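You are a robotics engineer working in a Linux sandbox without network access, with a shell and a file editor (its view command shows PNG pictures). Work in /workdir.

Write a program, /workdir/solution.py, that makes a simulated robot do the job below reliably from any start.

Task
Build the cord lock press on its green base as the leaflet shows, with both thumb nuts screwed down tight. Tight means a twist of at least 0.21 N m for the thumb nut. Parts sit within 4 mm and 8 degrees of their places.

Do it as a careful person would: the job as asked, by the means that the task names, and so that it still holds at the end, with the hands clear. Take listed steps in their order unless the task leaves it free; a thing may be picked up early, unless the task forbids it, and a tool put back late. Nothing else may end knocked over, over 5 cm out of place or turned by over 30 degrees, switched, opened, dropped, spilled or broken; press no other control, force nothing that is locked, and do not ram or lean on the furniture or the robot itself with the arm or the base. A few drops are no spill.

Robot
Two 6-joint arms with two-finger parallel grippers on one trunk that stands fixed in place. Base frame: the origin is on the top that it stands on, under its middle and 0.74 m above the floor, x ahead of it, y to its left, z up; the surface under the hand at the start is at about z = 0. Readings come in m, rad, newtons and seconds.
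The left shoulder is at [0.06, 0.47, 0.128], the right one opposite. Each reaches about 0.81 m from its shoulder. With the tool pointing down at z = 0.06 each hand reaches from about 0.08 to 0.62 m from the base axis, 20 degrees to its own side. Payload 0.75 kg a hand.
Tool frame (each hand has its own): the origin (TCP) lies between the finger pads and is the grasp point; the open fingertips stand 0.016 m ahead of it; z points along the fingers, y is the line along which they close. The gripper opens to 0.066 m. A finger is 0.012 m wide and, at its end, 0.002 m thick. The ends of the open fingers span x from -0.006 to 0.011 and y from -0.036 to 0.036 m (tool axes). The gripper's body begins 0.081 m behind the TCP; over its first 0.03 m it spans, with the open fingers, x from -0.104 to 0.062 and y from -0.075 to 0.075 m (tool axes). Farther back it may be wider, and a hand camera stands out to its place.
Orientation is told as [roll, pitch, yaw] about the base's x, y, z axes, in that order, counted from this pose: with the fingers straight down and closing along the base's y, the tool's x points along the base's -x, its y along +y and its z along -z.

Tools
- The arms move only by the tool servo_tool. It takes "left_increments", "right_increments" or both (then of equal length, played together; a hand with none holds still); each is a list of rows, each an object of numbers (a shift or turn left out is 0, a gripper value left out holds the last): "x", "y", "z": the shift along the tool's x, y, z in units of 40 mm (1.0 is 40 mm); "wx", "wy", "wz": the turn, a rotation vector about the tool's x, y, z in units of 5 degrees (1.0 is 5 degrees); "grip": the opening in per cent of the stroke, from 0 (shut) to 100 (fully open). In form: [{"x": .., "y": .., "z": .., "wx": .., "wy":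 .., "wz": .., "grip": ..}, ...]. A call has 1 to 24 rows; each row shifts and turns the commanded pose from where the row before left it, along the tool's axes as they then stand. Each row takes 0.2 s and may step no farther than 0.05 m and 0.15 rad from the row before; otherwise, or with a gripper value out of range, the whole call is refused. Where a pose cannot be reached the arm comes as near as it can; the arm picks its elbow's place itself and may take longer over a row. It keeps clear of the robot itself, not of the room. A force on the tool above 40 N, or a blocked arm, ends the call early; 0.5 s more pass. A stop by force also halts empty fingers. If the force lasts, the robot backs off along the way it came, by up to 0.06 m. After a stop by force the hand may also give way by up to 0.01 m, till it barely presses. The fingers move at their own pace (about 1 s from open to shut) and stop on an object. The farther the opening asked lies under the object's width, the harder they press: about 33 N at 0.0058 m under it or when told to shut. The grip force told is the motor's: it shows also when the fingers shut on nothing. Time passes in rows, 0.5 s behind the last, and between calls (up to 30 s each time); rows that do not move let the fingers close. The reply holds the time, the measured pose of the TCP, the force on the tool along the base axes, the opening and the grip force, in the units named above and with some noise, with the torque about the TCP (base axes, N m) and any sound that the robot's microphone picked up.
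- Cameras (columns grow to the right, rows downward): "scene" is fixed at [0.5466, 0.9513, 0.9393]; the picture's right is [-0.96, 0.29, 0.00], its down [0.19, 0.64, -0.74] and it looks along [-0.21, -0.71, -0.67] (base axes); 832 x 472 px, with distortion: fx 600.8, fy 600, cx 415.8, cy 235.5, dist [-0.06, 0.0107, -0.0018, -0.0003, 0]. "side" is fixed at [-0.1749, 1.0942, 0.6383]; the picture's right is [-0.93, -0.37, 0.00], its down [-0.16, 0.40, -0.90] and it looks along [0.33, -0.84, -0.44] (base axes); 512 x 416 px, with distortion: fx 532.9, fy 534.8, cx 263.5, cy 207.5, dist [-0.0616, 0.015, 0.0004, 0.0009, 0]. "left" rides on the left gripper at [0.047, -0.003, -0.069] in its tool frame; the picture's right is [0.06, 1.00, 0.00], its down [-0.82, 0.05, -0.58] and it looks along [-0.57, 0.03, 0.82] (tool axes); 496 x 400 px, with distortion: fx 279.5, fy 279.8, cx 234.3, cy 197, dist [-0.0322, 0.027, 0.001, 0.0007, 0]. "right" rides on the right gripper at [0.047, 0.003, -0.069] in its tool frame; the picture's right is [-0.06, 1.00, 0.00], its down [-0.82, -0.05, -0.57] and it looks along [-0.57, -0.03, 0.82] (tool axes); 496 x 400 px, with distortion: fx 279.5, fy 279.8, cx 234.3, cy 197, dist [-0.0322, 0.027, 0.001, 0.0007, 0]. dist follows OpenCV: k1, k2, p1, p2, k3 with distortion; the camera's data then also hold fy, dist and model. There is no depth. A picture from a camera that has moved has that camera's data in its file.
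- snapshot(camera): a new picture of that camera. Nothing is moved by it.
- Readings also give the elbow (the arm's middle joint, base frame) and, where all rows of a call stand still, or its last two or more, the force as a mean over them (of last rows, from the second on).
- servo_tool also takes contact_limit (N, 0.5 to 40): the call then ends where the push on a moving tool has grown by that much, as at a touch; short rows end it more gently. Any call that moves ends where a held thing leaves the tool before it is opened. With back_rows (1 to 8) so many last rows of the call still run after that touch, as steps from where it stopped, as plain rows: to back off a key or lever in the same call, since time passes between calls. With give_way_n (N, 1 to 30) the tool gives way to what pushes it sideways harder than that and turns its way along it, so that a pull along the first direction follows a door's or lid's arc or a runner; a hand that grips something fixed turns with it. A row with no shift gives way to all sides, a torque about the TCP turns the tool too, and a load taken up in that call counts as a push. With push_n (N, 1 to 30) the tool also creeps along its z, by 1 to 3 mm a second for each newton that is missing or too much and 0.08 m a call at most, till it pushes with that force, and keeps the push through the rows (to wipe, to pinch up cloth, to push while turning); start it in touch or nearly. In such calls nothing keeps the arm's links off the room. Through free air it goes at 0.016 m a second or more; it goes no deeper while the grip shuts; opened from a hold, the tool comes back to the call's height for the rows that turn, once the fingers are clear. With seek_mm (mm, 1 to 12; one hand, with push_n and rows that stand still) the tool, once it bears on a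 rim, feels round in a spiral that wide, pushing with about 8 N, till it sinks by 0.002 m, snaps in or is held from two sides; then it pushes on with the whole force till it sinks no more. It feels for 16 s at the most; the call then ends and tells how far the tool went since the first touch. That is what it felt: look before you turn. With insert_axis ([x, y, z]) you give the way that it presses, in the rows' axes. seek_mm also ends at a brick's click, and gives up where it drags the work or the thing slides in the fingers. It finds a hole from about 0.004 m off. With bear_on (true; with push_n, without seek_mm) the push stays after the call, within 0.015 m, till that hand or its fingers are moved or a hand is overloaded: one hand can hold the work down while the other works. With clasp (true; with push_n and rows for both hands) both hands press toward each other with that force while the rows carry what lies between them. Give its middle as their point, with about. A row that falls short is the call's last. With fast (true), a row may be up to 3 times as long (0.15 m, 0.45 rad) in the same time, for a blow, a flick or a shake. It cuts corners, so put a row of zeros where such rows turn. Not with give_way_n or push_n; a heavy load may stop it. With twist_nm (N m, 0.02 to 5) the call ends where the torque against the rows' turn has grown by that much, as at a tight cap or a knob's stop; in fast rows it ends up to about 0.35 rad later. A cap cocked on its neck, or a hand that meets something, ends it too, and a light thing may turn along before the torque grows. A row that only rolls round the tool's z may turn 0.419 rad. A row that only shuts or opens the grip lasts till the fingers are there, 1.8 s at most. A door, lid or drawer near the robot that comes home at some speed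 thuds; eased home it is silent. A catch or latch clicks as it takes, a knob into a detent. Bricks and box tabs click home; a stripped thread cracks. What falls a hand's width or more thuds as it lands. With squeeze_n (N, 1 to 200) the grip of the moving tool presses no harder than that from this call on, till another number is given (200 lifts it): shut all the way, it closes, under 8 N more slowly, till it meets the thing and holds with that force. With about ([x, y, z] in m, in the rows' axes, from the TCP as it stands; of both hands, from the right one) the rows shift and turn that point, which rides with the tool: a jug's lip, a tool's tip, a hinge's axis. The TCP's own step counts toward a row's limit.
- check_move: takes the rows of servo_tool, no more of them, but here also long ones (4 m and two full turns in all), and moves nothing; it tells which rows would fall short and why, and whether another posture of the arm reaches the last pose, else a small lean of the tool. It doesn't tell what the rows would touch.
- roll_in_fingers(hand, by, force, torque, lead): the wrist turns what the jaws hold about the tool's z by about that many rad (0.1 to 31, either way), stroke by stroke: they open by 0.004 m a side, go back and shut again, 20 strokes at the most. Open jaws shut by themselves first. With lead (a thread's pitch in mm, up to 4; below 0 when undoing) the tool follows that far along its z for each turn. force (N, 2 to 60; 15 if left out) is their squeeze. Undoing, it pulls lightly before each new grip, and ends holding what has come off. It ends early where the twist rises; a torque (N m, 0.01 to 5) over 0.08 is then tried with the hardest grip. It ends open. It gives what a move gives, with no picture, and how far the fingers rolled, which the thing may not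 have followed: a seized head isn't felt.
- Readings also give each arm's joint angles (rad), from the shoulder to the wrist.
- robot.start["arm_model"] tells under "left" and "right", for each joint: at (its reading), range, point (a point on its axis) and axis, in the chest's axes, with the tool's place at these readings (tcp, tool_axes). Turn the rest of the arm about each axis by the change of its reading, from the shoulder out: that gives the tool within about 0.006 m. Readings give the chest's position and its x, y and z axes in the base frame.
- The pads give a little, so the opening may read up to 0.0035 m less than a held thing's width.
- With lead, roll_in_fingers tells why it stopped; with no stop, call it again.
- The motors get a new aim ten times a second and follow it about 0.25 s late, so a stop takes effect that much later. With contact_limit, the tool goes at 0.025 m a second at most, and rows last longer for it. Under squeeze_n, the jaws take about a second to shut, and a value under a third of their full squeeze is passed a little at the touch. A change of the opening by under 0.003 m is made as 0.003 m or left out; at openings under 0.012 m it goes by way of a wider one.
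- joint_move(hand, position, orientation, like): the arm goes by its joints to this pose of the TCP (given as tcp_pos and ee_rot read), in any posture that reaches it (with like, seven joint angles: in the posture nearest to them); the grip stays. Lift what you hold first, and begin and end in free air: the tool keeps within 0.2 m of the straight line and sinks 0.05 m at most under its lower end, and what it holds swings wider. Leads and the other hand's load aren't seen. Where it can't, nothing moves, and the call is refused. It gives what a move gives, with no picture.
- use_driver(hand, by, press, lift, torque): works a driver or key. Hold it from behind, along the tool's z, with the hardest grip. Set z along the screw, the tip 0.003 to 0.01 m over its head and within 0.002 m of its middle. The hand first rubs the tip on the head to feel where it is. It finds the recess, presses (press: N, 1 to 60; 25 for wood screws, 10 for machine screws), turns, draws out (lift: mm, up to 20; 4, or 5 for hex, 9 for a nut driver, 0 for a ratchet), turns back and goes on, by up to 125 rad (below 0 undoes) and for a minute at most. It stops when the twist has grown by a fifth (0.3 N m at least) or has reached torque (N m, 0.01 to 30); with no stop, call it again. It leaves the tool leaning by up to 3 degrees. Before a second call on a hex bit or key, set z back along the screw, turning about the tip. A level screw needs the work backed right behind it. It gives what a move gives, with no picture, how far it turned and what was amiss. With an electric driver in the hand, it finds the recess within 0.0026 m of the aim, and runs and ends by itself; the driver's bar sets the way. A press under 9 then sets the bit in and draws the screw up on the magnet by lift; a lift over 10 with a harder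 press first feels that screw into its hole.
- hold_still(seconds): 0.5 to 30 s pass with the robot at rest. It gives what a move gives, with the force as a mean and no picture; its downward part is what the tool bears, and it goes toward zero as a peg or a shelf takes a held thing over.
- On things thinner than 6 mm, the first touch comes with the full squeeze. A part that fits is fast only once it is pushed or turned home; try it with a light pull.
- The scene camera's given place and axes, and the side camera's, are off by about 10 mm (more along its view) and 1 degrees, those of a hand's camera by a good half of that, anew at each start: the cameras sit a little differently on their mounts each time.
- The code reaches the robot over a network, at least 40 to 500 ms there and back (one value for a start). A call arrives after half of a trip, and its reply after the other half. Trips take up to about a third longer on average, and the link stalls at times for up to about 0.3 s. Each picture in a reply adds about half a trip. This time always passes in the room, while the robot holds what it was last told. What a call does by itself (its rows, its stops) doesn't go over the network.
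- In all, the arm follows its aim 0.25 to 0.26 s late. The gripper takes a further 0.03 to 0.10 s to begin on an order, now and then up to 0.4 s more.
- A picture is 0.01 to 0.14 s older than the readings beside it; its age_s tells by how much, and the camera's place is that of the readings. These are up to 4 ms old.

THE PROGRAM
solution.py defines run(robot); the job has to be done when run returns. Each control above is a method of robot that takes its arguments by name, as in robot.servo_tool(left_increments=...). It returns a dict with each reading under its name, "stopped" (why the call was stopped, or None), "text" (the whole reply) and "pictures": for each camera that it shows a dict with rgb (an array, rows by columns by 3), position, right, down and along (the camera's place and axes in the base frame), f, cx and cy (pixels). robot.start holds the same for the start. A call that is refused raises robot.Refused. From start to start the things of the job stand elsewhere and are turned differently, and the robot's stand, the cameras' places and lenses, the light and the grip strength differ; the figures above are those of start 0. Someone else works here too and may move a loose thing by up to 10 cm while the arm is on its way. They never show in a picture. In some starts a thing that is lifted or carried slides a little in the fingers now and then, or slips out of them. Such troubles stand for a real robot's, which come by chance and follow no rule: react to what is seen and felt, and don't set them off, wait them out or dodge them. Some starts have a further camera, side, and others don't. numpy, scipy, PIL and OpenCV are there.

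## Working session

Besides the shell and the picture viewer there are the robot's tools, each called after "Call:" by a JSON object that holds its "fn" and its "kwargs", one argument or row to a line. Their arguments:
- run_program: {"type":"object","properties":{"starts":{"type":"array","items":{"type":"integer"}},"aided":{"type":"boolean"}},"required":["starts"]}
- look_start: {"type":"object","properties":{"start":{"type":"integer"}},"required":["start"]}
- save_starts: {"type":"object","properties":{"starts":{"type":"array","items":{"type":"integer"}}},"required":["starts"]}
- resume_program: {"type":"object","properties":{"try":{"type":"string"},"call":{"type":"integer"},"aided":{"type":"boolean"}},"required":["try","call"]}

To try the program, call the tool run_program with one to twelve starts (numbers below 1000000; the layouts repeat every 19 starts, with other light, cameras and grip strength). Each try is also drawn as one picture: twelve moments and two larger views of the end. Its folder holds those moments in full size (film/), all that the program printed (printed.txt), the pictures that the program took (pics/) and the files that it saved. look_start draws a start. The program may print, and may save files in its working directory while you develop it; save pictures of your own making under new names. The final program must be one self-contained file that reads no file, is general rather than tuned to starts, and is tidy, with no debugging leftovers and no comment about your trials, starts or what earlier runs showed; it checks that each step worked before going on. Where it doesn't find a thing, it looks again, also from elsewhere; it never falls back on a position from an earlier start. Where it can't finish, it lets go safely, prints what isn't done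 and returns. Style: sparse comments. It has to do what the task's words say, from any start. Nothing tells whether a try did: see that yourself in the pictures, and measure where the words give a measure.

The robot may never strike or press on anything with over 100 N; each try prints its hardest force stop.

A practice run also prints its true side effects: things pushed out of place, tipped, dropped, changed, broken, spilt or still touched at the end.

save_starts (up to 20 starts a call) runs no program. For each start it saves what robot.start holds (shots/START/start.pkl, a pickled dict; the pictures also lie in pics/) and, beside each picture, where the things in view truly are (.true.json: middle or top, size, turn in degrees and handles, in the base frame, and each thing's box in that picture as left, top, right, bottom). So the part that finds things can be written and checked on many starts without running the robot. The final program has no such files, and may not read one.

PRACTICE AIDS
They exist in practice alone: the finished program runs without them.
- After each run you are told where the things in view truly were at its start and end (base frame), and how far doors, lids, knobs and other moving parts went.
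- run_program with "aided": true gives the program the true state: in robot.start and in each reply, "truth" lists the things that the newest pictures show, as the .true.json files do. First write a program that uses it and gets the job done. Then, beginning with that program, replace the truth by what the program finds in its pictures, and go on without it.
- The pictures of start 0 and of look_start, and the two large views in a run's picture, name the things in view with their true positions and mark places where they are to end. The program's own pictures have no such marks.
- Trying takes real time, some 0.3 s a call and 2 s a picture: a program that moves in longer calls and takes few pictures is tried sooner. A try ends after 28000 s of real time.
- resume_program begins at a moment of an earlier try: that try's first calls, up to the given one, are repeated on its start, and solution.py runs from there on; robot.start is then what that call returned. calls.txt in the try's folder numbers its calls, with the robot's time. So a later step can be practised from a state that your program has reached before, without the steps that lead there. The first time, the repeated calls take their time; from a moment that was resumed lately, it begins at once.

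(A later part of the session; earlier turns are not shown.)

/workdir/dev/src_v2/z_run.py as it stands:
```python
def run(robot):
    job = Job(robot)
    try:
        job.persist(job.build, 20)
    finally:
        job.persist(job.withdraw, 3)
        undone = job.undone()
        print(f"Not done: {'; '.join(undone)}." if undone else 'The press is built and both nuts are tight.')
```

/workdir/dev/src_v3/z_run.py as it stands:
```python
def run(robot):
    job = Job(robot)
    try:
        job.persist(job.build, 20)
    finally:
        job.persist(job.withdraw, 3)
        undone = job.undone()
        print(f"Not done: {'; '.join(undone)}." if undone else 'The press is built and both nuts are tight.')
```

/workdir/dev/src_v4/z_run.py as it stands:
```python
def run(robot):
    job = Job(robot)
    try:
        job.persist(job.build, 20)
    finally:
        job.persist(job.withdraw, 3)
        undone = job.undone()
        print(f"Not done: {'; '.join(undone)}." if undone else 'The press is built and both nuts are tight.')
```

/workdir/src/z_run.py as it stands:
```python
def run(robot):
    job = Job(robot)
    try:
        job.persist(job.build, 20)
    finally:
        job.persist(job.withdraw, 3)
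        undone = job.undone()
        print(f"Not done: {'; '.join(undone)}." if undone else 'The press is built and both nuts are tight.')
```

Call:
{"fn": "run_program", "kwargs": {
  "starts": [59,61,62,67,68,69,70,71],
  "aided": true
}}

```text
start 59: the program ran to its end; ended at 1667 s after 1065 calls; force stops 0; side effects: none; picture: runs/025_start59/film.png
truly, at the start (base frame, m): press base middle [0.322, -0.037, 0.067], turned -106.0 degrees; press nest middle [0.418, 0.097, 0.013], turned -100.0 degrees; brass punch middle [0.295, -0.28, 0.019], turned 64.0 degrees; press nest middle [0.211, -0.16, 0.013], turned 42.0 degrees; brass punch middle [0.223, -0.054, 0.019], turned -127.0 degrees; press nest middle [0.147, 0.022, 0.013], turned -82.0 degrees; brass punch middle [0.435, -0.064, 0.019], turned 133.0 degrees; stop collar middle [0.502, 0.169, 0.01], turned 81.0 degrees; return spring middle [0.356, 0.115, 0.023], turned 163.0 degrees; stop collar middle [0.167, -0.027, 0.01], turned 8.0 degrees; return spring middle [0.249, 0.159, 0.023], turned -66.0 degrees; punch plate middle [0.135, -0.226, 0.006], turned 105.0 degrees; palm bar middle [0.5, -0.049, 0.007], turned -92.0 degrees; thumb nut middle [0.344, -0.375, 0.007], turned -33.0 degrees; thumb nut middle [0.441, -0.242, 0.007], turned -89.0 degrees; punch holder middle [0.31, -0.22, 0.012], turned 0.0 degrees
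truly, at the end (base frame, m): press base middle [0.321, -0.036, 0.067], turned -107.0 degrees; press nest middle [0.331, -0.002, 0.028], turned 152.0 degrees; press nest middle [0.321, -0.036, 0.028], turned -95.0 degrees; press nest middle [0.31, -0.07, 0.028], turned 80.0 degrees; brass punch middle [0.311, -0.071, 0.089], turned 27.0 degrees; stop collar middle [0.299, -0.105, 0.032], turned -12.0 degrees; return spring middle [0.298, -0.105, 0.064], turned -45.0 degrees; stop collar middle [0.341, 0.032, 0.032], turned -55.0 degrees; return spring middle [0.341, 0.033, 0.064], turned 6.0 degrees; punch plate middle [0.321, -0.036, 0.092], turned -107.0 degrees; palm bar middle [0.32, -0.036, 0.115], turned 73.0 degrees; thumb nut middle [0.342, 0.032, 0.129], turned 31.0 degrees; thumb nut middle [0.299, -0.105, 0.128], turned 146.0 degrees; large housing middle [0.26, 0.44, 0.018], turned -85.0 degrees; large housing middle [0.245, 0.355, 0.018], turned -106.0 degrees; large spring middle [0.43, 0.429, 0.021], turned -90.0 degrees
Setback: dropped.
Setback: dropped.

start 61: the program ran to its end; ended at 1263 s after 775 calls; force stops 0; side effects: none; picture: runs/025_start61/film.png
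truly, at the start (base frame, m): press base middle [0.14, -0.04, 0.067], turned -93.0 degrees; press nest middle [0.383, -0.096, 0.013], turned 90.0 degrees; brass punch middle [0.222, -0.296, 0.019], turned -95.0 degrees; press nest middle [0.163, 0.224, 0.013], turned -156.0 degrees; brass punch middle [0.289, -0.102, 0.019], turned -29.0 degrees; press nest middle [0.389, -0.043, 0.013], turned 42.0 degrees; brass punch middle [0.459, -0.189, 0.019], turned -12.0 degrees; stop collar middle [0.26, 0.192, 0.01], turned 174.0 degrees; return spring middle [0.469, 0.204, 0.023], turned -154.0 degrees; stop collar middle [0.294, -0.023, 0.01], turned -167.0 degrees; return spring middle [0.429, -0.147, 0.023], turned -173.0 degrees; punch plate middle [0.329, 0.101, 0.006], turned -81.0 degrees; palm bar middle [0.483, 0.079, 0.007], turned -87.0 degrees; thumb nut middle [0.456, -0.082, 0.007], turned 115.0 degrees; thumb nut middle [0.341, -0.247, 0.007], turned 94.0 degrees; punch holder middle [0.31, -0.17, 0.012], turned 0.0 degrees
truly, at the end (base frame, m): press base middle [0.14, -0.04, 0.067], turned -93.0 degrees; press nest middle [0.14, -0.039, 0.028], turned 43.0 degrees; brass punch middle [0.14, -0.039, 0.089], turned 51.0 degrees; press nest middle [0.138, -0.075, 0.028], turned -125.0 degrees; brass punch middle [0.142, -0.003, 0.089], turned 89.0 degrees; press nest middle [0.142, -0.004, 0.028], turned 160.0 degrees; brass punch middle [0.138, -0.076, 0.089], turned -104.0 degrees; stop collar middle [0.136, -0.112, 0.032], turned -142.0 degrees; return spring middle [0.145, 0.034, 0.064], turned -161.0 degrees; stop collar middle [0.144, 0.033, 0.032], turned -142.0 degrees; return spring middle [0.137, -0.113, 0.064], turned -58.0 degrees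; punch plate middle [0.14, -0.04, 0.092], turned -93.0 degrees; palm bar middle [0.176, -0.043, 0.029], turned -92.0 degrees; thumb nut middle [0.456, -0.082, 0.007], turned 115.0 degrees; thumb nut middle [0.341, -0.247, 0.007], turned 94.0 degrees; large housing middle [0.245, 0.405, 0.018], turned -106.0 degrees
Setback: dropped.
Setback: the nest is not where it was.
Setback: dropped.
Setback: no hand can bring a bar to its place.
Setback: no hand can bring a punch to its place.
Setback: no plate was found.
Setback: no spring was found.

start 62: the program ran to its end; ended at 1771 s after 1079 calls; force stops 0; side effects: none; picture: runs/025_start62/film.png
truly, at the start (base frame, m): press base middle [0.243, -0.006, 0.067], turned 176.0 degrees; press nest middle [0.11, 0.118, 0.013], turned 148.0 degrees; brass punch middle [0.399, -0.284, 0.019], turned -111.0 degrees; press nest middle [0.462, 0.203, 0.013], turned 146.0 degrees; brass punch middle [0.297, -0.09, 0.019], turned -167.0 degrees; press nest middle [0.321, 0.136, 0.013], turned -77.0 degrees; brass punch middle [0.427, 0.001, 0.019], turned 0.0 degrees; stop collar middle [0.38, 0.055, 0.01], turned -54.0 degrees; return spring middle [0.272, 0.095, 0.023], turned 122.0 degrees; stop collar middle [0.459, 0.11, 0.01], turned 47.0 degrees; return spring middle [0.327, 0.229, 0.023], turned 24.0 degrees; punch plate middle [0.174, -0.188, 0.006], turned 81.0 degrees; palm bar middle [0.498, -0.178, 0.007], turned -98.0 degrees; thumb nut middle [0.304, -0.25, 0.007], turned 9.0 degrees; thumb nut middle [0.222, -0.315, 0.007], turned -22.0 degrees; punch holder middle [0.31, -0.17, 0.012], turned 0.0 degrees
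truly, at the end (base frame, m): press base middle [0.243, -0.008, 0.067], turned 174.0 degrees; press nest middle [0.279, -0.012, 0.028], turned -50.0 degrees; brass punch middle [0.243, -0.007, 0.089], turned -83.0 degrees; press nest middle [0.243, -0.009, 0.028], turned 5.0 degrees; brass punch middle [0.208, -0.004, 0.089], turned 67.0 degrees; press nest middle [0.207, -0.005, 0.028], turned -97.0 degrees; brass punch middle [0.279, -0.011, 0.089], turned -156.0 degrees; stop collar middle [0.314, -0.015, 0.032], turned 14.0 degrees; return spring middle [0.17, -0.002, 0.064], turned -73.0 degrees; stop collar middle [0.171, -0.001, 0.032], turned 117.0 degrees; return spring middle [0.316, -0.016, 0.064], turned 17.0 degrees; punch plate middle [0.243, -0.008, 0.092], turned -6.0 degrees; palm bar middle [0.244, -0.008, 0.115], turned -6.0 degrees; thumb nut middle [0.171, -0.001, 0.129], turned -114.0 degrees; thumb nut middle [0.315, -0.015, 0.129], turned 109.0 degrees; large housing middle [0.245, 0.405, 0.018], turned -106.0 degrees
Setback: the nest is not where it was.
Setback: dropped.
Setback: dropped.

start 67: the program ran to its end; ended at 1604 s after 1062 calls; force stops 0; side effects: none; picture: runs/025_start67/film.png
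truly, at the start (base frame, m): press base middle [0.148, -0.133, 0.067], turned -79.0 degrees; press nest middle [0.138, 0.114, 0.013], turned 112.0 degrees; brass punch middle [0.303, -0.177, 0.019], turned -11.0 degrees; press nest middle [0.244, 0.093, 0.013], turned -166.0 degrees; brass punch middle [0.192, -0.276, 0.019], turned -92.0 degrees; press nest middle [0.253, -0.023, 0.013], turned 176.0 degrees; brass punch middle [0.463, -0.171, 0.019], turned -48.0 degrees; stop collar middle [0.404, -0.154, 0.01], turned 81.0 degrees; return spring middle [0.463, 0.158, 0.023], turned 117.0 degrees; stop collar middle [0.186, 0.009, 0.01], turned 4.0 degrees; return spring middle [0.421, 0.102, 0.023], turned -138.0 degrees; punch plate middle [0.334, 0.106, 0.006], turned 102.0 degrees; palm bar middle [0.459, -0.034, 0.007], turned -91.0 degrees; thumb nut middle [0.395, -0.404, 0.007], turned 34.0 degrees; thumb nut middle [0.506, -0.391, 0.007], turned 63.0 degrees; punch holder middle [0.31, -0.27, 0.012], turned 0.0 degrees
truly, at the end (base frame, m): press base middle [0.147, -0.131, 0.067], turned -80.0 degrees; press nest middle [0.141, -0.096, 0.028], turned -163.0 degrees; brass punch middle [0.153, -0.167, 0.089], turned -90.0 degrees; press nest middle [0.153, -0.166, 0.028], turned 100.0 degrees; press nest middle [0.147, -0.131, 0.028], turned 37.0 degrees; brass punch middle [0.147, -0.131, 0.089], turned -55.0 degrees; stop collar middle [0.16, -0.201, 0.032], turned -180.0 degrees; return spring middle [0.161, -0.203, 0.064], turned -173.0 degrees; stop collar middle [0.135, -0.06, 0.032], turned 60.0 degrees; return spring middle [0.135, -0.06, 0.064], turned -103.0 degrees; punch plate middle [0.147, -0.131, 0.092], turned 100.0 degrees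; palm bar middle [0.147, -0.131, 0.115], turned 100.0 degrees; thumb nut middle [0.135, -0.06, 0.128], turned -28.0 degrees; thumb nut middle [0.16, -0.202, 0.129], turned 17.0 degrees; large housing middle [0.26, 0.39, 0.018], turned -85.0 degrees; large housing middle [0.245, 0.305, 0.018], turned -106.0 degrees
Setback: dropped.
Setback: dropped.

start 68: the program ran to its end; ended at 1977 s after 1181 calls; force stops 0; side effects: none; picture: runs/025_start68/film.png
truly, at the start (base frame, m): press base middle [0.355, -0.107, 0.067], turned -100.0 degrees; press nest middle [0.209, -0.182, 0.013], turned 17.0 degrees; brass punch middle [0.27, -0.349, 0.019], turned 104.0 degrees; press nest middle [0.114, 0.036, 0.013], turned 10.0 degrees; brass punch middle [0.403, -0.378, 0.019], turned 12.0 degrees; press nest middle [0.24, 0.091, 0.013], turned -83.0 degrees; brass punch middle [0.455, 0.014, 0.019], turned -87.0 degrees; stop collar middle [0.464, 0.095, 0.01], turned 88.0 degrees; return spring middle [0.186, 0.112, 0.023], turned 24.0 degrees; stop collar middle [0.327, 0.065, 0.01], turned -123.0 degrees; return spring middle [0.439, -0.325, 0.023], turned -3.0 degrees; punch plate middle [0.161, -0.088, 0.006], turned -174.0 degrees; palm bar middle [0.472, -0.132, 0.007], turned 74.0 degrees; thumb nut middle [0.353, -0.4, 0.007], turned 164.0 degrees; thumb nut middle [0.473, -0.265, 0.007], turned -51.0 degrees; large housing middle [0.27, 0.235, 0.018], turned -82.0 degrees
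truly, at the end (base frame, m): press base middle [0.351, -0.106, 0.067], turned -97.0 degrees; press nest middle [0.347, -0.141, 0.028], turned 115.0 degrees; press nest middle [0.351, -0.105, 0.028], turned 77.0 degrees; brass punch middle [0.346, -0.141, 0.089], turned -127.0 degrees; press nest middle [0.355, -0.071, 0.028], turned -149.0 degrees; brass punch middle [0.35, -0.105, 0.089], turned 72.0 degrees; stop collar middle [0.359, -0.034, 0.032], turned 87.0 degrees; return spring middle [0.359, -0.033, 0.064], turned -130.0 degrees; stop collar middle [0.343, -0.177, 0.032], turned -40.0 degrees; return spring middle [0.343, -0.177, 0.064], turned -164.0 degrees; punch plate middle [0.351, -0.105, 0.092], turned -97.0 degrees; palm bar middle [0.351, -0.106, 0.115], turned -97.0 degrees; thumb nut middle [0.343, -0.177, 0.129], turned 103.0 degrees; thumb nut middle [0.359, -0.034, 0.129], turned -142.0 degrees; large housing middle [0.26, 0.39, 0.018], turned -85.0 degrees; large housing middle [0.245, 0.305, 0.018], turned -106.0 degrees
Setback: dropped.
Setback: dropped.
Setback: the fingers did not close on the punch.
Setback: the right arm stopped in row 6 (right hand): the held thing left the tool; the commanded pose is now the measured one.

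start 69: the program ran to its end; ended at 1323 s after 782 calls; force stops 0; side effects: none; picture: runs/025_start69/film.png
truly, at the start (base frame, m): press base middle [0.34, 0.024, 0.067], turned -95.0 degrees; press nest middle [0.392, 0.253, 0.013], turned 174.0 degrees; brass punch middle [0.191, -0.129, 0.019], turned -87.0 degrees; press nest middle [0.248, 0.014, 0.013], turned -90.0 degrees; brass punch middle [0.427, -0.034, 0.019], turned -31.0 degrees; press nest middle [0.393, 0.321, 0.013], turned -93.0 degrees; brass punch middle [0.203, -0.062, 0.019], turned 92.0 degrees; stop collar middle [0.202, 0.305, 0.01], turned -31.0 degrees; return spring middle [0.496, 0.244, 0.023], turned 143.0 degrees; stop collar middle [0.339, 0.226, 0.01], turned -48.0 degrees; return spring middle [0.481, -0.109, 0.023], turned -5.0 degrees; punch plate middle [0.156, 0.159, 0.006], turned -142.0 degrees; palm bar middle [0.483, 0.01, 0.007], turned -86.0 degrees; thumb nut middle [0.451, -0.198, 0.007], turned -78.0 degrees; thumb nut middle [0.131, -0.074, 0.007], turned 40.0 degrees; punch holder middle [0.31, -0.12, 0.012], turned 0.0 degrees
truly, at the end (base frame, m): press base middle [0.34, 0.024, 0.067], turned -95.0 degrees; press nest middle [0.343, 0.059, 0.028], turned 30.0 degrees; brass punch middle [0.337, -0.011, 0.089], turned 135.0 degrees; press nest middle [0.34, 0.024, 0.028], turned 35.0 degrees; brass punch middle [0.34, 0.025, 0.089], turned 70.0 degrees; press nest middle [0.337, -0.012, 0.028], turned -122.0 degrees; brass punch middle [0.343, 0.06, 0.089], turned 177.0 degrees; stop collar middle [0.333, -0.048, 0.032], turned -156.0 degrees; return spring middle [0.347, 0.097, 0.064], turned -162.0 degrees; stop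 collar middle [0.347, 0.096, 0.032], turned 20.0 degrees; return spring middle [0.332, -0.049, 0.064], turned 170.0 degrees; punch plate middle [0.34, 0.024, 0.092], turned -95.0 degrees; palm bar middle [0.481, 0.012, 0.017], turned -97.0 degrees; thumb nut middle [0.451, -0.198, 0.007], turned -78.0 degrees; thumb nut middle [0.131, -0.074, 0.007], turned 40.0 degrees; press leaflet middle [0.642, 0.012, 0.133], turned -91.0 degrees
Setback: the nest is not where it was.
Setback: dropped.
Setback: the punch does not sit in its place.
Setback: dropped.
Setback: no bar was found.
Setback: no bar was found.
Setback: the bar is not between the fingers.

start 70: the program ran to its end; ended at 1705 s after 1060 calls; force stops 0; side effects: none; picture: runs/025_start70/film.png
truly, at the start (base frame, m): press base middle [0.347, -0.124, 0.067], turned -87.0 degrees; press nest middle [0.295, 0.172, 0.013], turned 38.0 degrees; brass punch middle [0.298, 0.076, 0.019], turned -23.0 degrees; press nest middle [0.196, -0.217, 0.013], turned 90.0 degrees; brass punch middle [0.153, -0.233, 0.019], turned 131.0 degrees; press nest middle [0.355, 0.099, 0.013], turned -150.0 degrees; brass punch middle [0.353, 0.016, 0.019], turned 100.0 degrees; stop collar middle [0.402, 0.03, 0.01], turned -94.0 degrees; return spring middle [0.149, 0.007, 0.023], turned -104.0 degrees; stop collar middle [0.435, 0.123, 0.01], turned -33.0 degrees; return spring middle [0.444, -0.237, 0.023], turned -81.0 degrees; punch plate middle [0.165, -0.071, 0.006], turned -5.0 degrees; palm bar middle [0.459, -0.036, 0.007], turned -91.0 degrees; thumb nut middle [0.454, -0.423, 0.007], turned 118.0 degrees; thumb nut middle [0.18, -0.147, 0.007], turned 19.0 degrees; large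 housing middle [0.27, 0.235, 0.018], turned -82.0 degrees
truly, at the end (base frame, m): press base middle [0.344, -0.124, 0.067], turned -87.0 degrees; press nest middle [0.345, -0.16, 0.028], turned -109.0 degrees; brass punch middle [0.344, -0.125, 0.089], turned 24.0 degrees; press nest middle [0.344, -0.125, 0.028], turned -152.0 degrees; brass punch middle [0.343, -0.089, 0.089], turned -148.0 degrees; press nest middle [0.342, -0.089, 0.028], turned -174.0 degrees; brass punch middle [0.346, -0.161, 0.089], turned -111.0 degrees; stop collar middle [0.347, -0.196, 0.032], turned -123.0 degrees; return spring middle [0.347, -0.198, 0.064], turned 115.0 degrees; stop collar middle [0.341, -0.052, 0.032], turned -30.0 degrees; return spring middle [0.341, -0.051, 0.064], turned -110.0 degrees; punch plate middle [0.345, -0.125, 0.092], turned -87.0 degrees; palm bar middle [0.344, -0.124, 0.115], turned 93.0 degrees; thumb nut middle [0.348, -0.196, 0.128], turned -70.0 degrees; thumb nut middle [0.341, -0.053, 0.129], turned 72.0 degrees; large housing middle [0.26, 0.39, 0.018], turned -85.0 degrees
Setback: the nest is not where it was.
Setback: dropped.
Setback: dropped.

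start 71: the program ran to its end; ended at 1773 s after 1019 calls; force stops 0; side effects: none; picture: runs/025_start71/film.png
truly, at the start (base frame, m): press base middle [0.299, -0.127, 0.067], turned -90.0 degrees; press nest middle [0.376, 0.155, 0.013], turned -140.0 degrees; brass punch middle [0.394, -0.295, 0.019], turned 141.0 degrees; press nest middle [0.386, -0.244, 0.013], turned -130.0 degrees; brass punch middle [0.155, -0.216, 0.019], turned 134.0 degrees; press nest middle [0.423, 0.101, 0.013], turned -166.0 degrees; brass punch middle [0.144, -0.273, 0.019], turned -68.0 degrees; stop collar middle [0.237, 0.007, 0.01], turned 37.0 degrees; return spring middle [0.365, 0.037, 0.023], turned -147.0 degrees; stop collar middle [0.199, -0.19, 0.01], turned 124.0 degrees; return spring middle [0.287, 0.07, 0.023], turned -10.0 degrees; punch plate middle [0.124, -0.088, 0.006], turned 2.0 degrees; palm bar middle [0.451, -0.13, 0.007], turned -93.0 degrees; thumb nut middle [0.091, -0.178, 0.007], turned -106.0 degrees; thumb nut middle [0.255, -0.349, 0.007], turned -95.0 degrees; large spring middle [0.38, 0.425, 0.021], turned -90.0 degrees
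truly, at the end (base frame, m): press base middle [0.295, -0.127, 0.067], turned -89.0 degrees; press nest middle [0.295, -0.091, 0.028], turned -67.0 degrees; brass punch middle [0.294, -0.091, 0.089], turned 174.0 degrees; press nest middle [0.295, -0.127, 0.028], turned -115.0 degrees; brass punch middle [0.297, -0.163, 0.089], turned -60.0 degrees; press nest middle [0.296, -0.162, 0.028], turned 60.0 degrees; brass punch middle [0.296, -0.127, 0.089], turned 140.0 degrees; stop collar middle [0.297, -0.198, 0.032], turned 159.0 degrees; return spring middle [0.294, -0.055, 0.064], turned 54.0 degrees; stop collar middle [0.294, -0.054, 0.032], turned 109.0 degrees; return spring middle [0.297, -0.199, 0.064], turned 69.0 degrees; punch plate middle [0.295, -0.127, 0.092], turned -88.0 degrees; palm bar middle [0.295, -0.127, 0.115], turned 92.0 degrees; thumb nut middle [0.297, -0.199, 0.128], turned 145.0 degrees; thumb nut middle [0.294, -0.055, 0.129], turned -56.0 degrees; large spring middle [0.38, 0.425, 0.021], turned -90.0 degrees
Setback: dropped.
Setback: dropped.
```

```bash
cd /workdir; for s in 59 61 62 67 68 69 70 71; do echo "== $s"; grep "DROP\|FOUND\|END\|Error\|review .* 0\.[0-5]" runs/025_start$s/log.txt | grep -v "review empty" | cut -c1-150 | head -14; done
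```

```text
== 59
[59] DROP nest 0
[113] FOUND nest 0.87 0.02 [ 460.86 -125.18   12.96] rest 0 [-0.  0.  1.] ([0.465, -0.126, 0.013], 171.0, 0)
[738] DROP nut 13
[791] FOUND nut 0.91 0.0 [293.51   6.59  29.  ] rest 0 [-0.  0.  1.] ([0.298, 0.006, 0.029], 30.0, 0)
[1065] END 14 [np.True_, np.True_] troubles 2 t=1667 real=3490 cpu=339
== 61
[59] DROP nest 0
[112] FOUND nest 0.88 0.04 [307.87 -55.17  13.  ] rest 0 [-0.  0.  1.] ([0.309, -0.054, 0.013], -76.0, 0)
[204] FOUND nest 0.86 0.02 [ 353.02 -100.81   12.96] rest 0 [-0.  0.  1.] ([0.354, -0.1, 0.013], 42.0, 0)
[595] DROP bar 11
[639] FOUND bar 0.98 0.0 [177.05 -45.93  29.05] rest 0 [-0.03 -0.    1.  ] ([0.176, -0.043, 0.029], -92.0, 0)
[681] review punch 0.2987 -17.331
[681] review punch 0.1786 -58.8849
[681] review punch 0.3387 -6.5316
[683] FOUND punch 0.72 0.0 [ 554.28 -101.66   29.39] rest 1 [ 0.44 -0.89  0.16] ([0.138, -0.076, 0.089], -104.0, 0)
[683] survey 15 clutter 1448 FALSE nut [ 0.45 -0.09  0.01] FALSE punch [ 0.55 -0.1   0.03] UNFOUND thumb nut [0.456, -0.082, 0.007] yaw 115.0 tilt 0
[731] review plate 0.5166 -230.0855
[731] FOUND plate 0.58 0.0 [343.55 509.43  35.65] rest 0 [-0.08  0.02  1.  ] ([0.14, -0.04, 0.092], -93.0, 0)
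[731] FOUND plate 0.57 0.0 [342.98 543.74  18.98] rest 0 [-0.    0.25  0.97] ([0.14, -0.04, 0.092], -93.0, 0)
[731] FOUND bar 0.56 0.0 [165.01 -75.62   7.01] rest 0 [ 0. -0.  1.] ([0.176, -0.043, 0.029], -92.0, 0)
== 62
[104] FOUND nest 0.84 0.02 [166.25  99.23  13.08] rest 0 [-0.  0.  1.] ([0.161, 0.097, 0.013], 150.0, 0)
[420] DROP punch 8
[473] FOUND punch 0.9 0.0 [228.29 -34.34  41.01] rest 0 [-0. -0.  1.] ([0.224, -0.035, 0.041], 41.0, 0)
[749] DROP nut 13
[804] FOUND nut 0.96 0.0 [294.8  -36.69  28.97] rest 0 [-0. -0.  1.] ([0.292, -0.038, 0.029], -103.0, 0)
[1079] END 14 [np.True_, np.True_] troubles 3 t=1771 real=3677 cpu=403
== 67
[376] DROP punch 8
[430] FOUND punch 0.79 0.0 [ 121.78 -175.6    29.37] rest 1 [ 0.31 -0.94  0.16] ([0.125, -0.182, 0.03], -22.0, 81)
[439] FOUND punch 0.92 0.0 [ 299.69 -170.02   18.96] rest 0 [-0.  0.  1.] ([0.303, -0.177, 0.019], -11.0, 0)
[593] DROP bar 11
[638] FOUND bar 0.99 0.0 [ -23.42 -167.91    7.01] rest 0 [-0. -0.  1.] ([-0.022, -0.173, 0.007], 100.0, 180)
[1062] END 14 [np.True_, np.True_] troubles 2 t=1604 real=3400 cpu=302
== 68
[289] DROP spring 6
[343] FOUND spring 1.0 0.0 [400.58 -45.84  43.95] rest 0 [ 0. -0.  1.] ([0.401, -0.041, 0.045], 73.0, 0)
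[526] DROP punch 10
[579] FOUND punch 0.9 0.0 [ 327.26 -106.45   41.02] rest 0 [-0.  0.  1.] ([0.329, -0.103, 0.041], 124.0, 0)
[693] FOUND punch 0.87 0.0 [264.66 -96.09   7.38] rest 1 [ 0.96 -0.23  0.16] ([0.265, -0.092, 0.008], 85.0, 81)
[814] FOUND bar 1.0 0.0 [ 480.47 -138.13    7.02] rest 0 [-0.  0.  1.] ([0.481, -0.132, 0.007], 73.0, 0)
[1181] END 14 [np.True_, np.True_] troubles 4 t=1977 real=4018 cpu=437
== 69
[132] FOUND nest 0.85 0.02 [469.28 269.19  13.  ] rest 0 [-0.  0.  1.] ([0.475, 0.27, 0.013], -87.0, 0)
[501] DROP punch 10
[554] FOUND punch 0.91 0.0 [269.8    9.13   7.39] rest 1 [-0.99 -0.05  0.16] ([0.275, 0.011, 0.008], 101.0, 81)
[646] DROP bar 11
[690] FOUND bar 0.6 0.0 [475.22   9.25  26.04] rest 0 [-0.37  0.03  0.93] ([0.481, 0.012, 0.017], -97.0, 90)
[690] FOUND bar 0.51 0.0 [469.02  33.06  28.61] rest 0 [ 0.21 -0.02  0.98] ([0.481, 0.012, 0.017], -97.0, 90)
[690] survey 16 clutter 1485 UNFOUND palm bar [0.481, 0.012, 0.017] yaw -97.0 tilt 90
[732] FOUND bar 0.59 0.0 [465.38  10.63  27.19] rest 0 [ 0.24 -0.03  0.97] ([0.481, 0.012, 0.017], -97.0, 90)
[732] FOUND bar 0.58 0.0 [479.59   9.37   7.  ] rest 0 [-0. -0.  1.] ([0.481, 0.012, 0.017], -97.0, 90)
[732] FOUND bar 0.54 0.0 [470.02  33.35  24.71] rest 0 [ 0.24 -0.01  0.97] ([0.481, 0.012, 0.017], -97.0, 90)
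[732] survey 16 clutter 1425 UNFOUND palm bar [0.481, 0.012, 0.017] yaw -97.0 tilt 90
[774] FOUND bar 0.67 0.0 [469.84   9.88  22.35] rest 0 [0.24 0.01 0.97] ([0.481, 0.012, 0.017], -97.0, 90)
[774] survey 17 clutter 1147 FALSE bar [0.47 0.01 0.03] UNFOUND palm bar [0.481, 0.012, 0.017] yaw -97.0 tilt 90
    if len(TROUBLES)>MAXT: raise KeyError('too many')
== 70
[103] FOUND nest 0.9 0.01 [ 165.86 -267.79   13.01] rest 0 [-0.  0.  1.] ([0.171, -0.268, 0.013], 87.0, 0)
[149] DROP nest 1
[203] FOUND nest 0.93 0.0 [ 377.21 -139.42   34.98] rest 0 [0. 0. 1.] ([0.38, -0.138, 0.035], 64.0, 0)
[638] DROP nut 12
[692] FOUND nut 0.9 0.0 [ 380.22 -176.54   28.99] rest 0 [-0.  0.  1.] ([0.383, -0.175, 0.029], -133.0, 0)
[1060] END 14 [np.True_, np.True_] troubles 3 t=1705 real=3710 cpu=433
== 71
[311] DROP spring 6
[365] FOUND spring 0.72 0.0 [359.83 -83.54  10.77] rest 1 [ 1.   -0.05 -0.  ] ([0.363, -0.079, 0.01], -91.0, 90)
[426] DROP plate 7
[471] FOUND plate 0.92 0.0 [ 216.45 -132.6     5.37] rest 0 [0. 0. 1.] ([0.218, -0.131, 0.006], 92.0, 180)
[1019] END 14 [np.True_, np.True_] troubles 2 t=1772 real=3486 cpu=249
```

```bash
cd /workdir; cat dev/final.sh; cat dev/dev.sh; ls src; wc -l src/*.py
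```

```text
#!/bin/sh
cd /workdir; cat src/[a-x]_*.py src/z_run.py | grep -v '^ *debug(' > solution.py; python -m py_compile solution.py; python -m pyflakes solution.py 2>/dev/null; grep -n debug solution.py; wc -l solution.py
#!/bin/sh
cd /workdir; dev/build.sh src/y_tools.py dev/rec.py dev/hooks.py dev/x3.py
a_geom.py
b_vision.py
c_map.py
d_find.py
e_arm.py
f_room.py
g_job.py
y_tools.py
z_run.py
  134 src/a_geom.py
  476 src/b_vision.py
  205 src/c_map.py
  236 src/d_find.py
  161 src/e_arm.py
  115 src/f_room.py
  767 src/g_job.py
   34 src/y_tools.py
    8 src/z_run.py
 2136 total
```

```bash
cd /workdir; cat src/g_job.py | sed -n 1,420p
```

```text
# ---------------------------------------------------------------- the job

SURVEY = [(0.30, 0.16, 0.28, 0, 0), (0.37, 0.10, 0.24, -20, 5), (0.36, 0.22, 0.26, -70, -5),
          (0.25, 0.13, 0.25, -95, 0), (0.22, 0.12, 0.25, -140, -10), (0.25, 0.26, 0.25, -150, -10),
          (0.17, 0.16, 0.27, -25, -10), (0.25, 0.30, 0.27, 25, -10), (0.37, 0.33, 0.26, 5, 0),
          (0.33, 0.41, 0.27, -55, 0)]
REST = (0.29, 0.43, 0.27, 0, 0)
TIP_HEIGHT = {NEST: 12, COLLAR: 7, SPRING: 14, PLATE: 2, PUNCH: 29.5, BAR: 3, NUT: 4}
DROPS = {NEST: (0, 0.003), COLLAR: (0, 0.007, 0.014, 0.021), PUNCH: (0.003, 0.007)}
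YAWS = np.arange(-180, 180, 15) * DEG
TILTS = {UPRIGHT: (-10, 0, 10, 20, 30), LYING: (-110, -90, -70, -45, -35, 45, 55, 70, 90, 110),
         INVERTED: (-135, -125, 135, 145, 180)}
HOVER = 45 * MM
POST_TOP = 134 * MM
PITCH, NUT_FREE, NUT_NEAR = 1.25 * MM, 124.5 * MM, 123.2 * MM
TIGHT = 0.29


@dataclass(eq=False)
class Seat:
    """Where a part belongs on the base, and the height at which its foot enters."""
    kind: Kind
    x: float
    z: float
    entry: float
    part: Thing = None
    tight: bool = False


def seats_in_order():
    plan = [(NEST, POCKETS, 14, 22), (COLLAR, POSTS, 22, 134), (SPRING, POSTS, 42, 134),
            (PLATE, [0], 87, 134), (PUNCH, POCKETS, 70, 98), (BAR, [0], 108, 134), (NUT, POSTS, 129, 134)]
    return [Seat(kind, x * MM, z * MM, entry * MM) for kind, places, z, entry in plan for x in places]


def outlook(side, x, y, z, yaw, tilt):
    s = -SIDES[side]
    return tool_pose((x, s * y, z), s * yaw * DEG, tilt * DEG)


def grasp(kind, tilt=0.0):
    """The tool's pose on a part, with the fingers closing across it and tilted against its axis."""
    if abs(tilt) < 32 * DEG:
        height = MM * (TIP_HEIGHT[kind] + 5 * np.cos(tilt) + 5.5 * abs(np.sin(tilt)))
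    else:
        height = (kind.body.low + kind.body.high) / 2 + MM
    if abs(tilt) > 120 * DEG:
        height = min(height, kind.height - 9 * MM)
    return tool_pose((0, 0, height), 0, tilt) @ pose((-2 * MM * (tilt != 0), 0, -11.5 * MM))


def holds(kind, rest):
    """The tool's poses on a resting part; a lying one can also be taken by its ends."""
    found = [grasp(kind, tilt * DEG) for tilt in TILTS[rest]]
    if rest == LYING:
        found += [pose((0, 0, kind.height / 2), rot(0, 0, swing) @ rot(0, np.pi / 2, 0) @ rot(0, 0, roll))
                  @ up(-14.5 * MM) for swing in (-0.35, 0, 0.35) for roll in (-np.pi / 2, np.pi / 2)]
    return found


def tilt_of(hold):
    return np.arccos(np.clip(-hold[2, 2], -1, 1))


def rest_after(hold):
    """The nearest to upright that a part so held can be put down."""
    return int(tilt_of(hold) > 62 * DEG) + int(tilt_of(hold) > 155 * DEG)


def off_the_table(T):
    return T[2, 2] < -0.5 and apply(T, HAND)[:, 2].min() > 4 * MM


def for_release(kind, hold):
    """A hold, tilted about the part as little as lets the hand put it down."""
    middle, rest = pose(apply(inv(hold), (0, 0, kind.height / 2))), rest_after(hold)
    for angle in sorted(np.arange(-30, 31, 3) * DEG, key=abs):
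        tilted = hold @ middle @ pose(axes=rot(0, angle, 0)) @ inv(middle)
        if any(off_the_table(up(-3 * MM) @ resting(kind, rest) @ turn @ tilted) for turn in turns(kind, rest)):
            return tilted
    return hold


def width(kind, hold=DOWN):
    return kind.height if abs(hold[2, 1]) > 0.7 else 2 * kind.body.ry


def turns(kind, rest=UPRIGHT):
    """Moves that leave a resting part looking the same and its y axis level."""
    spins = [flat(0, 0, yaw) for yaw in (YAWS if kind.round and rest != LYING else (0, np.pi))]
    if rest == LYING and kind in REVERSIBLE:
        spins += [spin @ resting(kind, INVERTED) for spin in spins]
    return spins


class Job:
    def __init__(self, robot):
        self.link = Link(robot)
        self.arms = {side: Arm(self.link, side) for side in SIDES}
        self.world, self.base = Map({side: nominal_mount(side) for side in SIDES}), None
        self.seats = seats_in_order()
        self.clutter, self.scenery = np.zeros((0, 2)), {}
        self.attempt, self.failed = None, []
        self.tours, self.last_view = 0, None
        self.away = set(SIDES)

    def all_of(self, kind):
        return [thing for thing in self.world.things if thing.kind is kind]

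    def empty_seats(self):
        return [seat for seat in self.seats if not seat.part]

    def held(self, side):
        return next((thing for thing in self.world.things if thing.parent == side), None)

    def obstacles(self, *without):
        things = [thing for thing in self.world.things if thing not in without and thing.parent not in SIDES]
        return Obstacles(things, self.world, self.clutter)

    # ---- moving

    def tool(self, side):
        return self.world.tool(side, self.arms[side].joints)

    def in_hand(self, thing):
        return self.world.mount[thing.parent] @ thing.local

    def travel(self, side, T, opening=None):
        for other in self.away - {side}:
            self.travel_alone(other, outlook(other, *REST))
        self.away = {side}
        self.travel_alone(side, T, opening)

    def travel_alone(self, side, T, opening=None):
        arm, load, offsets = self.arms[side], self.held(side), self.world.offsets[side]
        points = hand_points(max(arm.opening, opening or 0))
        if load:
            points = np.vstack([points, apply(self.in_hand(load), thing_points(load.kind))])
        path = route(side, arm.joints + offsets, self.world.joints(side, T) + offsets, points, self.obstacles())
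        arm.move([q - offsets for q in path], opening, pace=0.7 if load else 1.0)

    def reach(self, side, T, **tolerances):
        self.arms[side].trim(self.world.joints(side, T), **tolerances)

    def slide(self, side, T, stride=20 * MM):
        """Goes straight to a pose nearby in short moves, each set right by the readings."""
        start = self.tool(side)
        change = gap(start, T)
        count = int(norm(change[:3]) / stride) + 1
        for n in range(1, count + 1):
            self.arms[side].nudge(self.world.joints(side, start @ step(change * n / count)))

    def rise(self, side, height):
        self.slide(side, up(height) @ self.tool(side), 25 * MM)

    def lower(self, side, T, stride=10 * MM, force=10):
        """Goes down the upright line to a pose, or until the hand bears on something with a force."""
        arm = self.arms[side]

        def left():
            return self.tool(side)[2, 3] - T[2, 3]

        for height in np.linspace(left(), 0, max(int(left() / stride), 0) + 2)[1:]:
            for _ in range(4):
                arm.nudge(self.world.joints(side, up(height) @ T))
                if left() < height + 2.5 * MM or arm.push > force:
                    break
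            debug('catch', side, up(height) @ T)
            if left() > height + 4 * MM or arm.push > force:
                return

    # ---- looking

    def look(self, side, *wanted):
        """Takes a picture and refines the map by it; tells of each wanted thing if it is there."""
        world, view = self.world, self.arms[side].picture()
        world.enter(view)
        self.last_view, load, seen = view, self.held(side), {}
        if load:
            seen[load] = self.follow(load, view, self.slip_cov(load), 100)
        for thing in wanted:
            if thing not in seen:
                seen[thing] = self.follow(thing, view, self.push_cov(thing), 36)
        for thing in world.things:
            if thing not in seen and thing.parent not in SIDES and world.in_view(thing, view)[2, 3] < 0.33:
                seen[thing] = self.follow(thing, view, self.push_cov(thing) / 9)
        debug('look', view, seen, wanted)
        return [seen[thing] for thing in wanted]

    def follow(self, thing, view, drift, at_most=0):
        """Measures a thing that may have shifted a little or, failing that, a good deal."""
        self.world.loosen(thing, drift)
        seen = self.world.measure(thing, view)
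        if seen is False and at_most:
            self.world.loosen(thing, at_most * drift)
            seen = self.world.measure(thing, view)
            if not seen:
                self.world.loosen(thing, -at_most * drift)
        return seen

    def slip_cov(self, thing):
        by_tool = adjoint(inv(self.in_hand(thing)) @ up(10 * MM))
        return by_tool @ spread(0.5 * MM, 0.1 * MM, 0.5 * MM, 0.003, 0.015, 0.003) @ by_tool.T

    @staticmethod
    def push_cov(thing):
        if thing.kind is DRAWING:
            return np.zeros((6, 6))
        return level_cov(thing.kind, thing.local, 0.15 * MM if thing.parent else MM, 0)

    def tour(self):
        """Pictures of the whole table from both hands, from other places each time."""
        views = []
        shift = np.sin(self.tours * np.array([1.0, 0.55, 0, 2.1, 0])) ** 2 * (0.03, -0.03, 0, 20, 0)
        self.tours += 1
        for side, arm in self.arms.items():
            for n, place in enumerate(SURVEY):
                self.travel(side, outlook(side, *(place + shift)), 0.03 if n == 3 else FULL_OPENING)
                views.append(arm.picture())
        return views

    def close_ups(self, kind, T, floor):
        """Pictures of a place from up to four sides."""
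        views, obstacles, points = [], self.obstacles(), hand_points(FULL_OPENING)
        x, y, _ = middle_of(kind, T)
        for yaw in heading(T) + np.arange(4) * np.pi / 2:
            poses = [flat(x, y, yaw + aside) @ tool_pose((-back, 0, floor + z), 0, tilt) for aside in (0, -0.5, 0.5)
                     for back, z, tilt in ((0.05, 0.09, 0), (0.07, 0.07, 0.3), (0.07, 0.16, 0))]
            score, side, P = best((min(self.ease(side, P, 0, points, obstacles), 0.7) - 0.02 * n
                                   + 0.2 * (side in self.away), side, P)
                                  for side in SIDES for n, P in enumerate(poses))
            if score > 0.4:
                self.travel(side, P, FULL_OPENING)
                self.look(side)
                views.append(self.last_view)
        self.world.ready(views)
        return views

    def calibrate(self, views):
        """Starts the map with the cameras' places on the hands, the arms' errors and the base."""
        own = {side: [view for view in views if view.side == side] for side in ('right', 'left')}
        mounts = {side: fit_fingers(own[side], nominal_mount(side)) for side in SIDES}
        Map(mounts).ready(views)
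        for T in hints(views, BASE, 2):
            world = Map(mounts)
            base = world.add(BASE, T, guess_cov(BASE, T, 14 * MM))
            for one_arm in own.values():
                world.align(base, one_arm)
                world.refine(one_arm)
            world.reopen()
            world.refine(views)
            debug('calibrated', [round(float(rate(world, one_arm, base)[0]), 2) for one_arm in own.values()])
            if min(rate(world, one_arm, base)[0] for one_arm in own.values()) > 0.62:
                self.world, self.base = world, base
                return
        raise Trouble('the base was not found')

    def survey(self):
        """Finds the base and everything that stands loose anew."""
        views = self.tour()
        if self.base is None:
            self.calibrate(views)
            self.discover(views)
            self.world.refine(views)
        self.recognise(views)
        self.review_seats(views)
        self.discover(views)
        self.world.refine(views)
        self.clutter = find_clutter(self.world, views)
        parts = [thing for thing in self.world.things if thing.kind in PARTS]
        for kind in PARTS:
            if kind.round and kind not in self.scenery and not lacking(self.world, kind):
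                self.scenery[kind] = lures(views, kind, parts)
        debug('survey', views)

    def recognise(self, views):
        """Keeps in the map what the views still show in its place."""
        world = self.world
        world.ready(views)
        loose = [thing for thing in world.things if thing.parent is None and thing.kind not in (BASE, DRAWING)]
        for thing in loose:
            world.forget(thing)
        if not locate_base(world, views, self.base):
            raise Trouble('the base was not found')
        world.refine(views)
        for thing in loose:
            _, score, T = try_guess(world, views, thing.kind, thing.local, 1.5 * MM)
            debug('kept', thing.kind.name, score)
            if convincing(thing.kind, score - 0.1):
                world.add(thing.kind, T, guess_cov(thing.kind, T, 2 * MM))
        world.reopen()
        world.refine(views)

    def review_seats(self, views):
        """Notes parts of the top layer that are gone, and lost parts that fell into place."""
        world, filled = self.world, [seat for seat in self.seats if seat.part]
        for seat in filled:
            if seat.kind is filled[-1].kind:
                score, support = rate(world, views, seat.part)
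                debug('review', seat.kind.name, score, support)
                if support and score < 0.52:
                    world.forget(seat.part)
                    seat.part = None
        empty = self.empty_seats()
        for seat in empty:
            if self.tours > 1 and seat.kind is empty[0].kind and lacking(world, seat.kind):
                support, score, _ = try_guess(world, views, seat.kind, self.seat_pose(seat), 0.5 * MM)
                debug('review empty', seat.kind.name, score, support)
                if score > 0.72:
                    self.enter_seat(world.add(seat.kind, np.eye(4), np.eye(6)), seat, np.eye(4))

    def discover(self, views):
        """Adds to the map the things that it lacks; what may have fallen is looked at closely first."""
        world, fallen = self.world, self.tours > 1
        levels = [(kind, 0.0) for kind in (*PARTS, HOLDER, DRAWING)]
        levels += [(seat.kind, BASE.body.high) for seat in self.empty_seats()[:1] if fallen]
        found = [(*candidate, kind, floor) for kind, floor in levels if lacking(world, kind)
                 for candidate in candidates(world, views, kind, floor, self.scenery.get(kind), fallen)]
        for score, suspicion, T, kind, floor in sorted(found, key=lambda candidate: -candidate[0]):
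            rivals = self.all_of(kind) if floor else [thing for thing in world.things if thing.parent is None]
            if not lacking(world, kind) or any(overlap(kind, T, thing.kind, world.where(thing)) for thing in rivals):
                continue
            if fallen and kind.round and convincing(kind, score + 0.12):
                close = self.close_ups(kind, T, floor)
                if len(close) > 1:
                    score, T = best_guess(world, close, kind, pose((*middle_of(kind, T)[:2], floor)), True)
                    score -= suspicion
            debug('found', kind, score, T, suspicion)
            if convincing(kind, score):
                world.add(kind, T, guess_cov(kind, T, 2 * MM))

    # ---- planning

    def ease(self, side, T, height, points, obstacles):
        """How well the hand can work at a pose and up to a height above it; near 0 it barely can."""
        if not off_the_table(T):
            return -1.0
        joints = np.array([inverse(side, up(h) @ T) for h in (0, height)])
        room = min(map(joint_room, joints))
        if room < 0 or np.abs(joints[0] - joints[1]).max() > 1.5:
            return -1.0
        clear = obstacles.clearance(apply(T, points))
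        failures = sum(hand == side and norm(gap(T, B) / np.repeat([0.02, 0.3], 3)) < 1 for hand, B in self.failed)
        if clear < 2 * MM:
            return 5 * (clear + 10 * MM) - 0.01 * failures
        clear = (clear + obstacles.clearance(apply(up(8 * MM) @ T, points))) / 2
        return 0.06 + (min(clear / 0.012, 1.0) * min(0.5 + room / 0.5, 1.0) + clear) * 0.6 ** failures

    def best_pick(self, side, kind, T, hold, obstacles):
        """The ease of taking a part that rests at T, and the turn of the part that gives it."""
        points = hand_points(width(kind, hold) + 14 * MM)
        return best((self.ease(side, T @ turn @ hold, HOVER, points, obstacles), turn)
                    for turn in turns(kind, rest_of(T)))

    def seat_pose(self, seat):
        if seat.kind is PUNCH:
            plate = self.all_of(PLATE)[0]
            return self.world.where(plate) @ pose((seat.x * np.sign(plate.local[0, 0]), 0, -17.2 * MM))
        return self.world.where(self.base) @ pose((seat.x, 0, seat.z))

    def best_place(self, side, seat, hold):
        """The ease and the turn of a part on its seat, and how far above the seat it is let go."""
        obstacles, points = self.obstacles(), hand_points(width(seat.kind) + 8 * MM)
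        options = []
        for turn in turns(seat.kind):
            T = self.seat_pose(seat) @ turn @ hold
            outward = -unit(T[:2, 0]) @ self.world.where(self.base)[:2, 0] * np.sign(seat.x)
            for drop in DROPS.get(seat.kind, (0,)):
                score = self.ease(side, up(drop) @ T, seat.entry - seat.z + 8 * MM - drop, points, obstacles)
                options.append((score * (1 - 25 * drop - 0.12 * outward), turn, drop))
                if score > 0.55:
                    break
        return best(options)

    def best_seat(self, side, kind, hold):
        if tilt_of(hold) > (1 if kind is NUT else 60) * DEG:
            return -1.0, None
        return best((self.best_place(side, seat, hold)[0], seat)
                    for seat in self.empty_seats() if seat.kind is kind)

    def takers(self, kind, rest):
        """Hands and holds that bring a part nearer to its seat from a way of resting."""
        options = [(side, hold) for side in SIDES for hold in holds(kind, rest)]
        if rest != UPRIGHT:
            return [(side, hold) for side, hold in options if rest_after(hold) < rest]
        return [max(options, key=lambda o: self.best_seat(o[0], kind, o[1])[0] - 0.4 * tilt_of(o[1]))]

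    def best_spot(self, side, thing, hold):
        """A free place on the table to put a part down; the score is positive if its way can go on from there."""
        kind, rest, obstacles = thing.kind, rest_after(hold), self.obstacles(thing)
        here = (self.tool(side) if thing.parent else thing.local)[:2, 3]
        points, body, takers = hand_points(width(kind, hold) + 10 * MM), thing_points(kind), self.takers(kind, rest)
        yaws = YAWS[::2] if rest == LYING else [0] if kind.round else YAWS[:12:2]
        places = [(x, y) for x in np.arange(0.14, 0.46, 0.025) for y in np.arange(-0.35, 0.36, 0.025)]
        options, dead_ends = [], []
        for place in sorted(places, key=lambda place: norm(place - here)):
            for T in (flat(*place, yaw) @ resting(kind, rest) for yaw in yaws):
                room = obstacles.clearance(apply(T, body), 0.04)
                if room < 0.02 or len(options) > 20 + 5 * len(yaws):
                    continue
                score, turn = best((self.ease(side, T @ turn @ hold, HOVER, points, obstacles), turn)
                                   for turn in turns(kind, rest))
                if score > 0.35:
                    dead_ends.append((-norm(place - here), T @ turn))
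                    score = min(score, max(self.best_pick(hand, kind, T, grip, obstacles)[0] for hand, grip in takers))
                if score > 0.35:
                    options.append((score + 10 * room - norm(place - here), T @ turn))
        return best(options or dead_ends)

    def advance(self, kind):
        """Fits a part of a kind or, if no hand can as it rests, puts it down in a better way."""
        loose = [thing for thing in self.all_of(kind) if thing.parent is None]
        if not loose:
            raise Trouble(f'no {kind.name} was found')
        direct, indirect = [], []
        for rest in {rest_of(thing.local) for thing in loose}:
            for side, hold in ((side, hold) for side in SIDES for hold in holds(kind, rest)):
                placing, seat = self.best_seat(side, kind, hold)
                for thing in (thing for thing in loose if rest_of(thing.local) == rest):
                    picking, turn = self.best_pick(side, kind, thing.local, hold, self.obstacles(thing))
```

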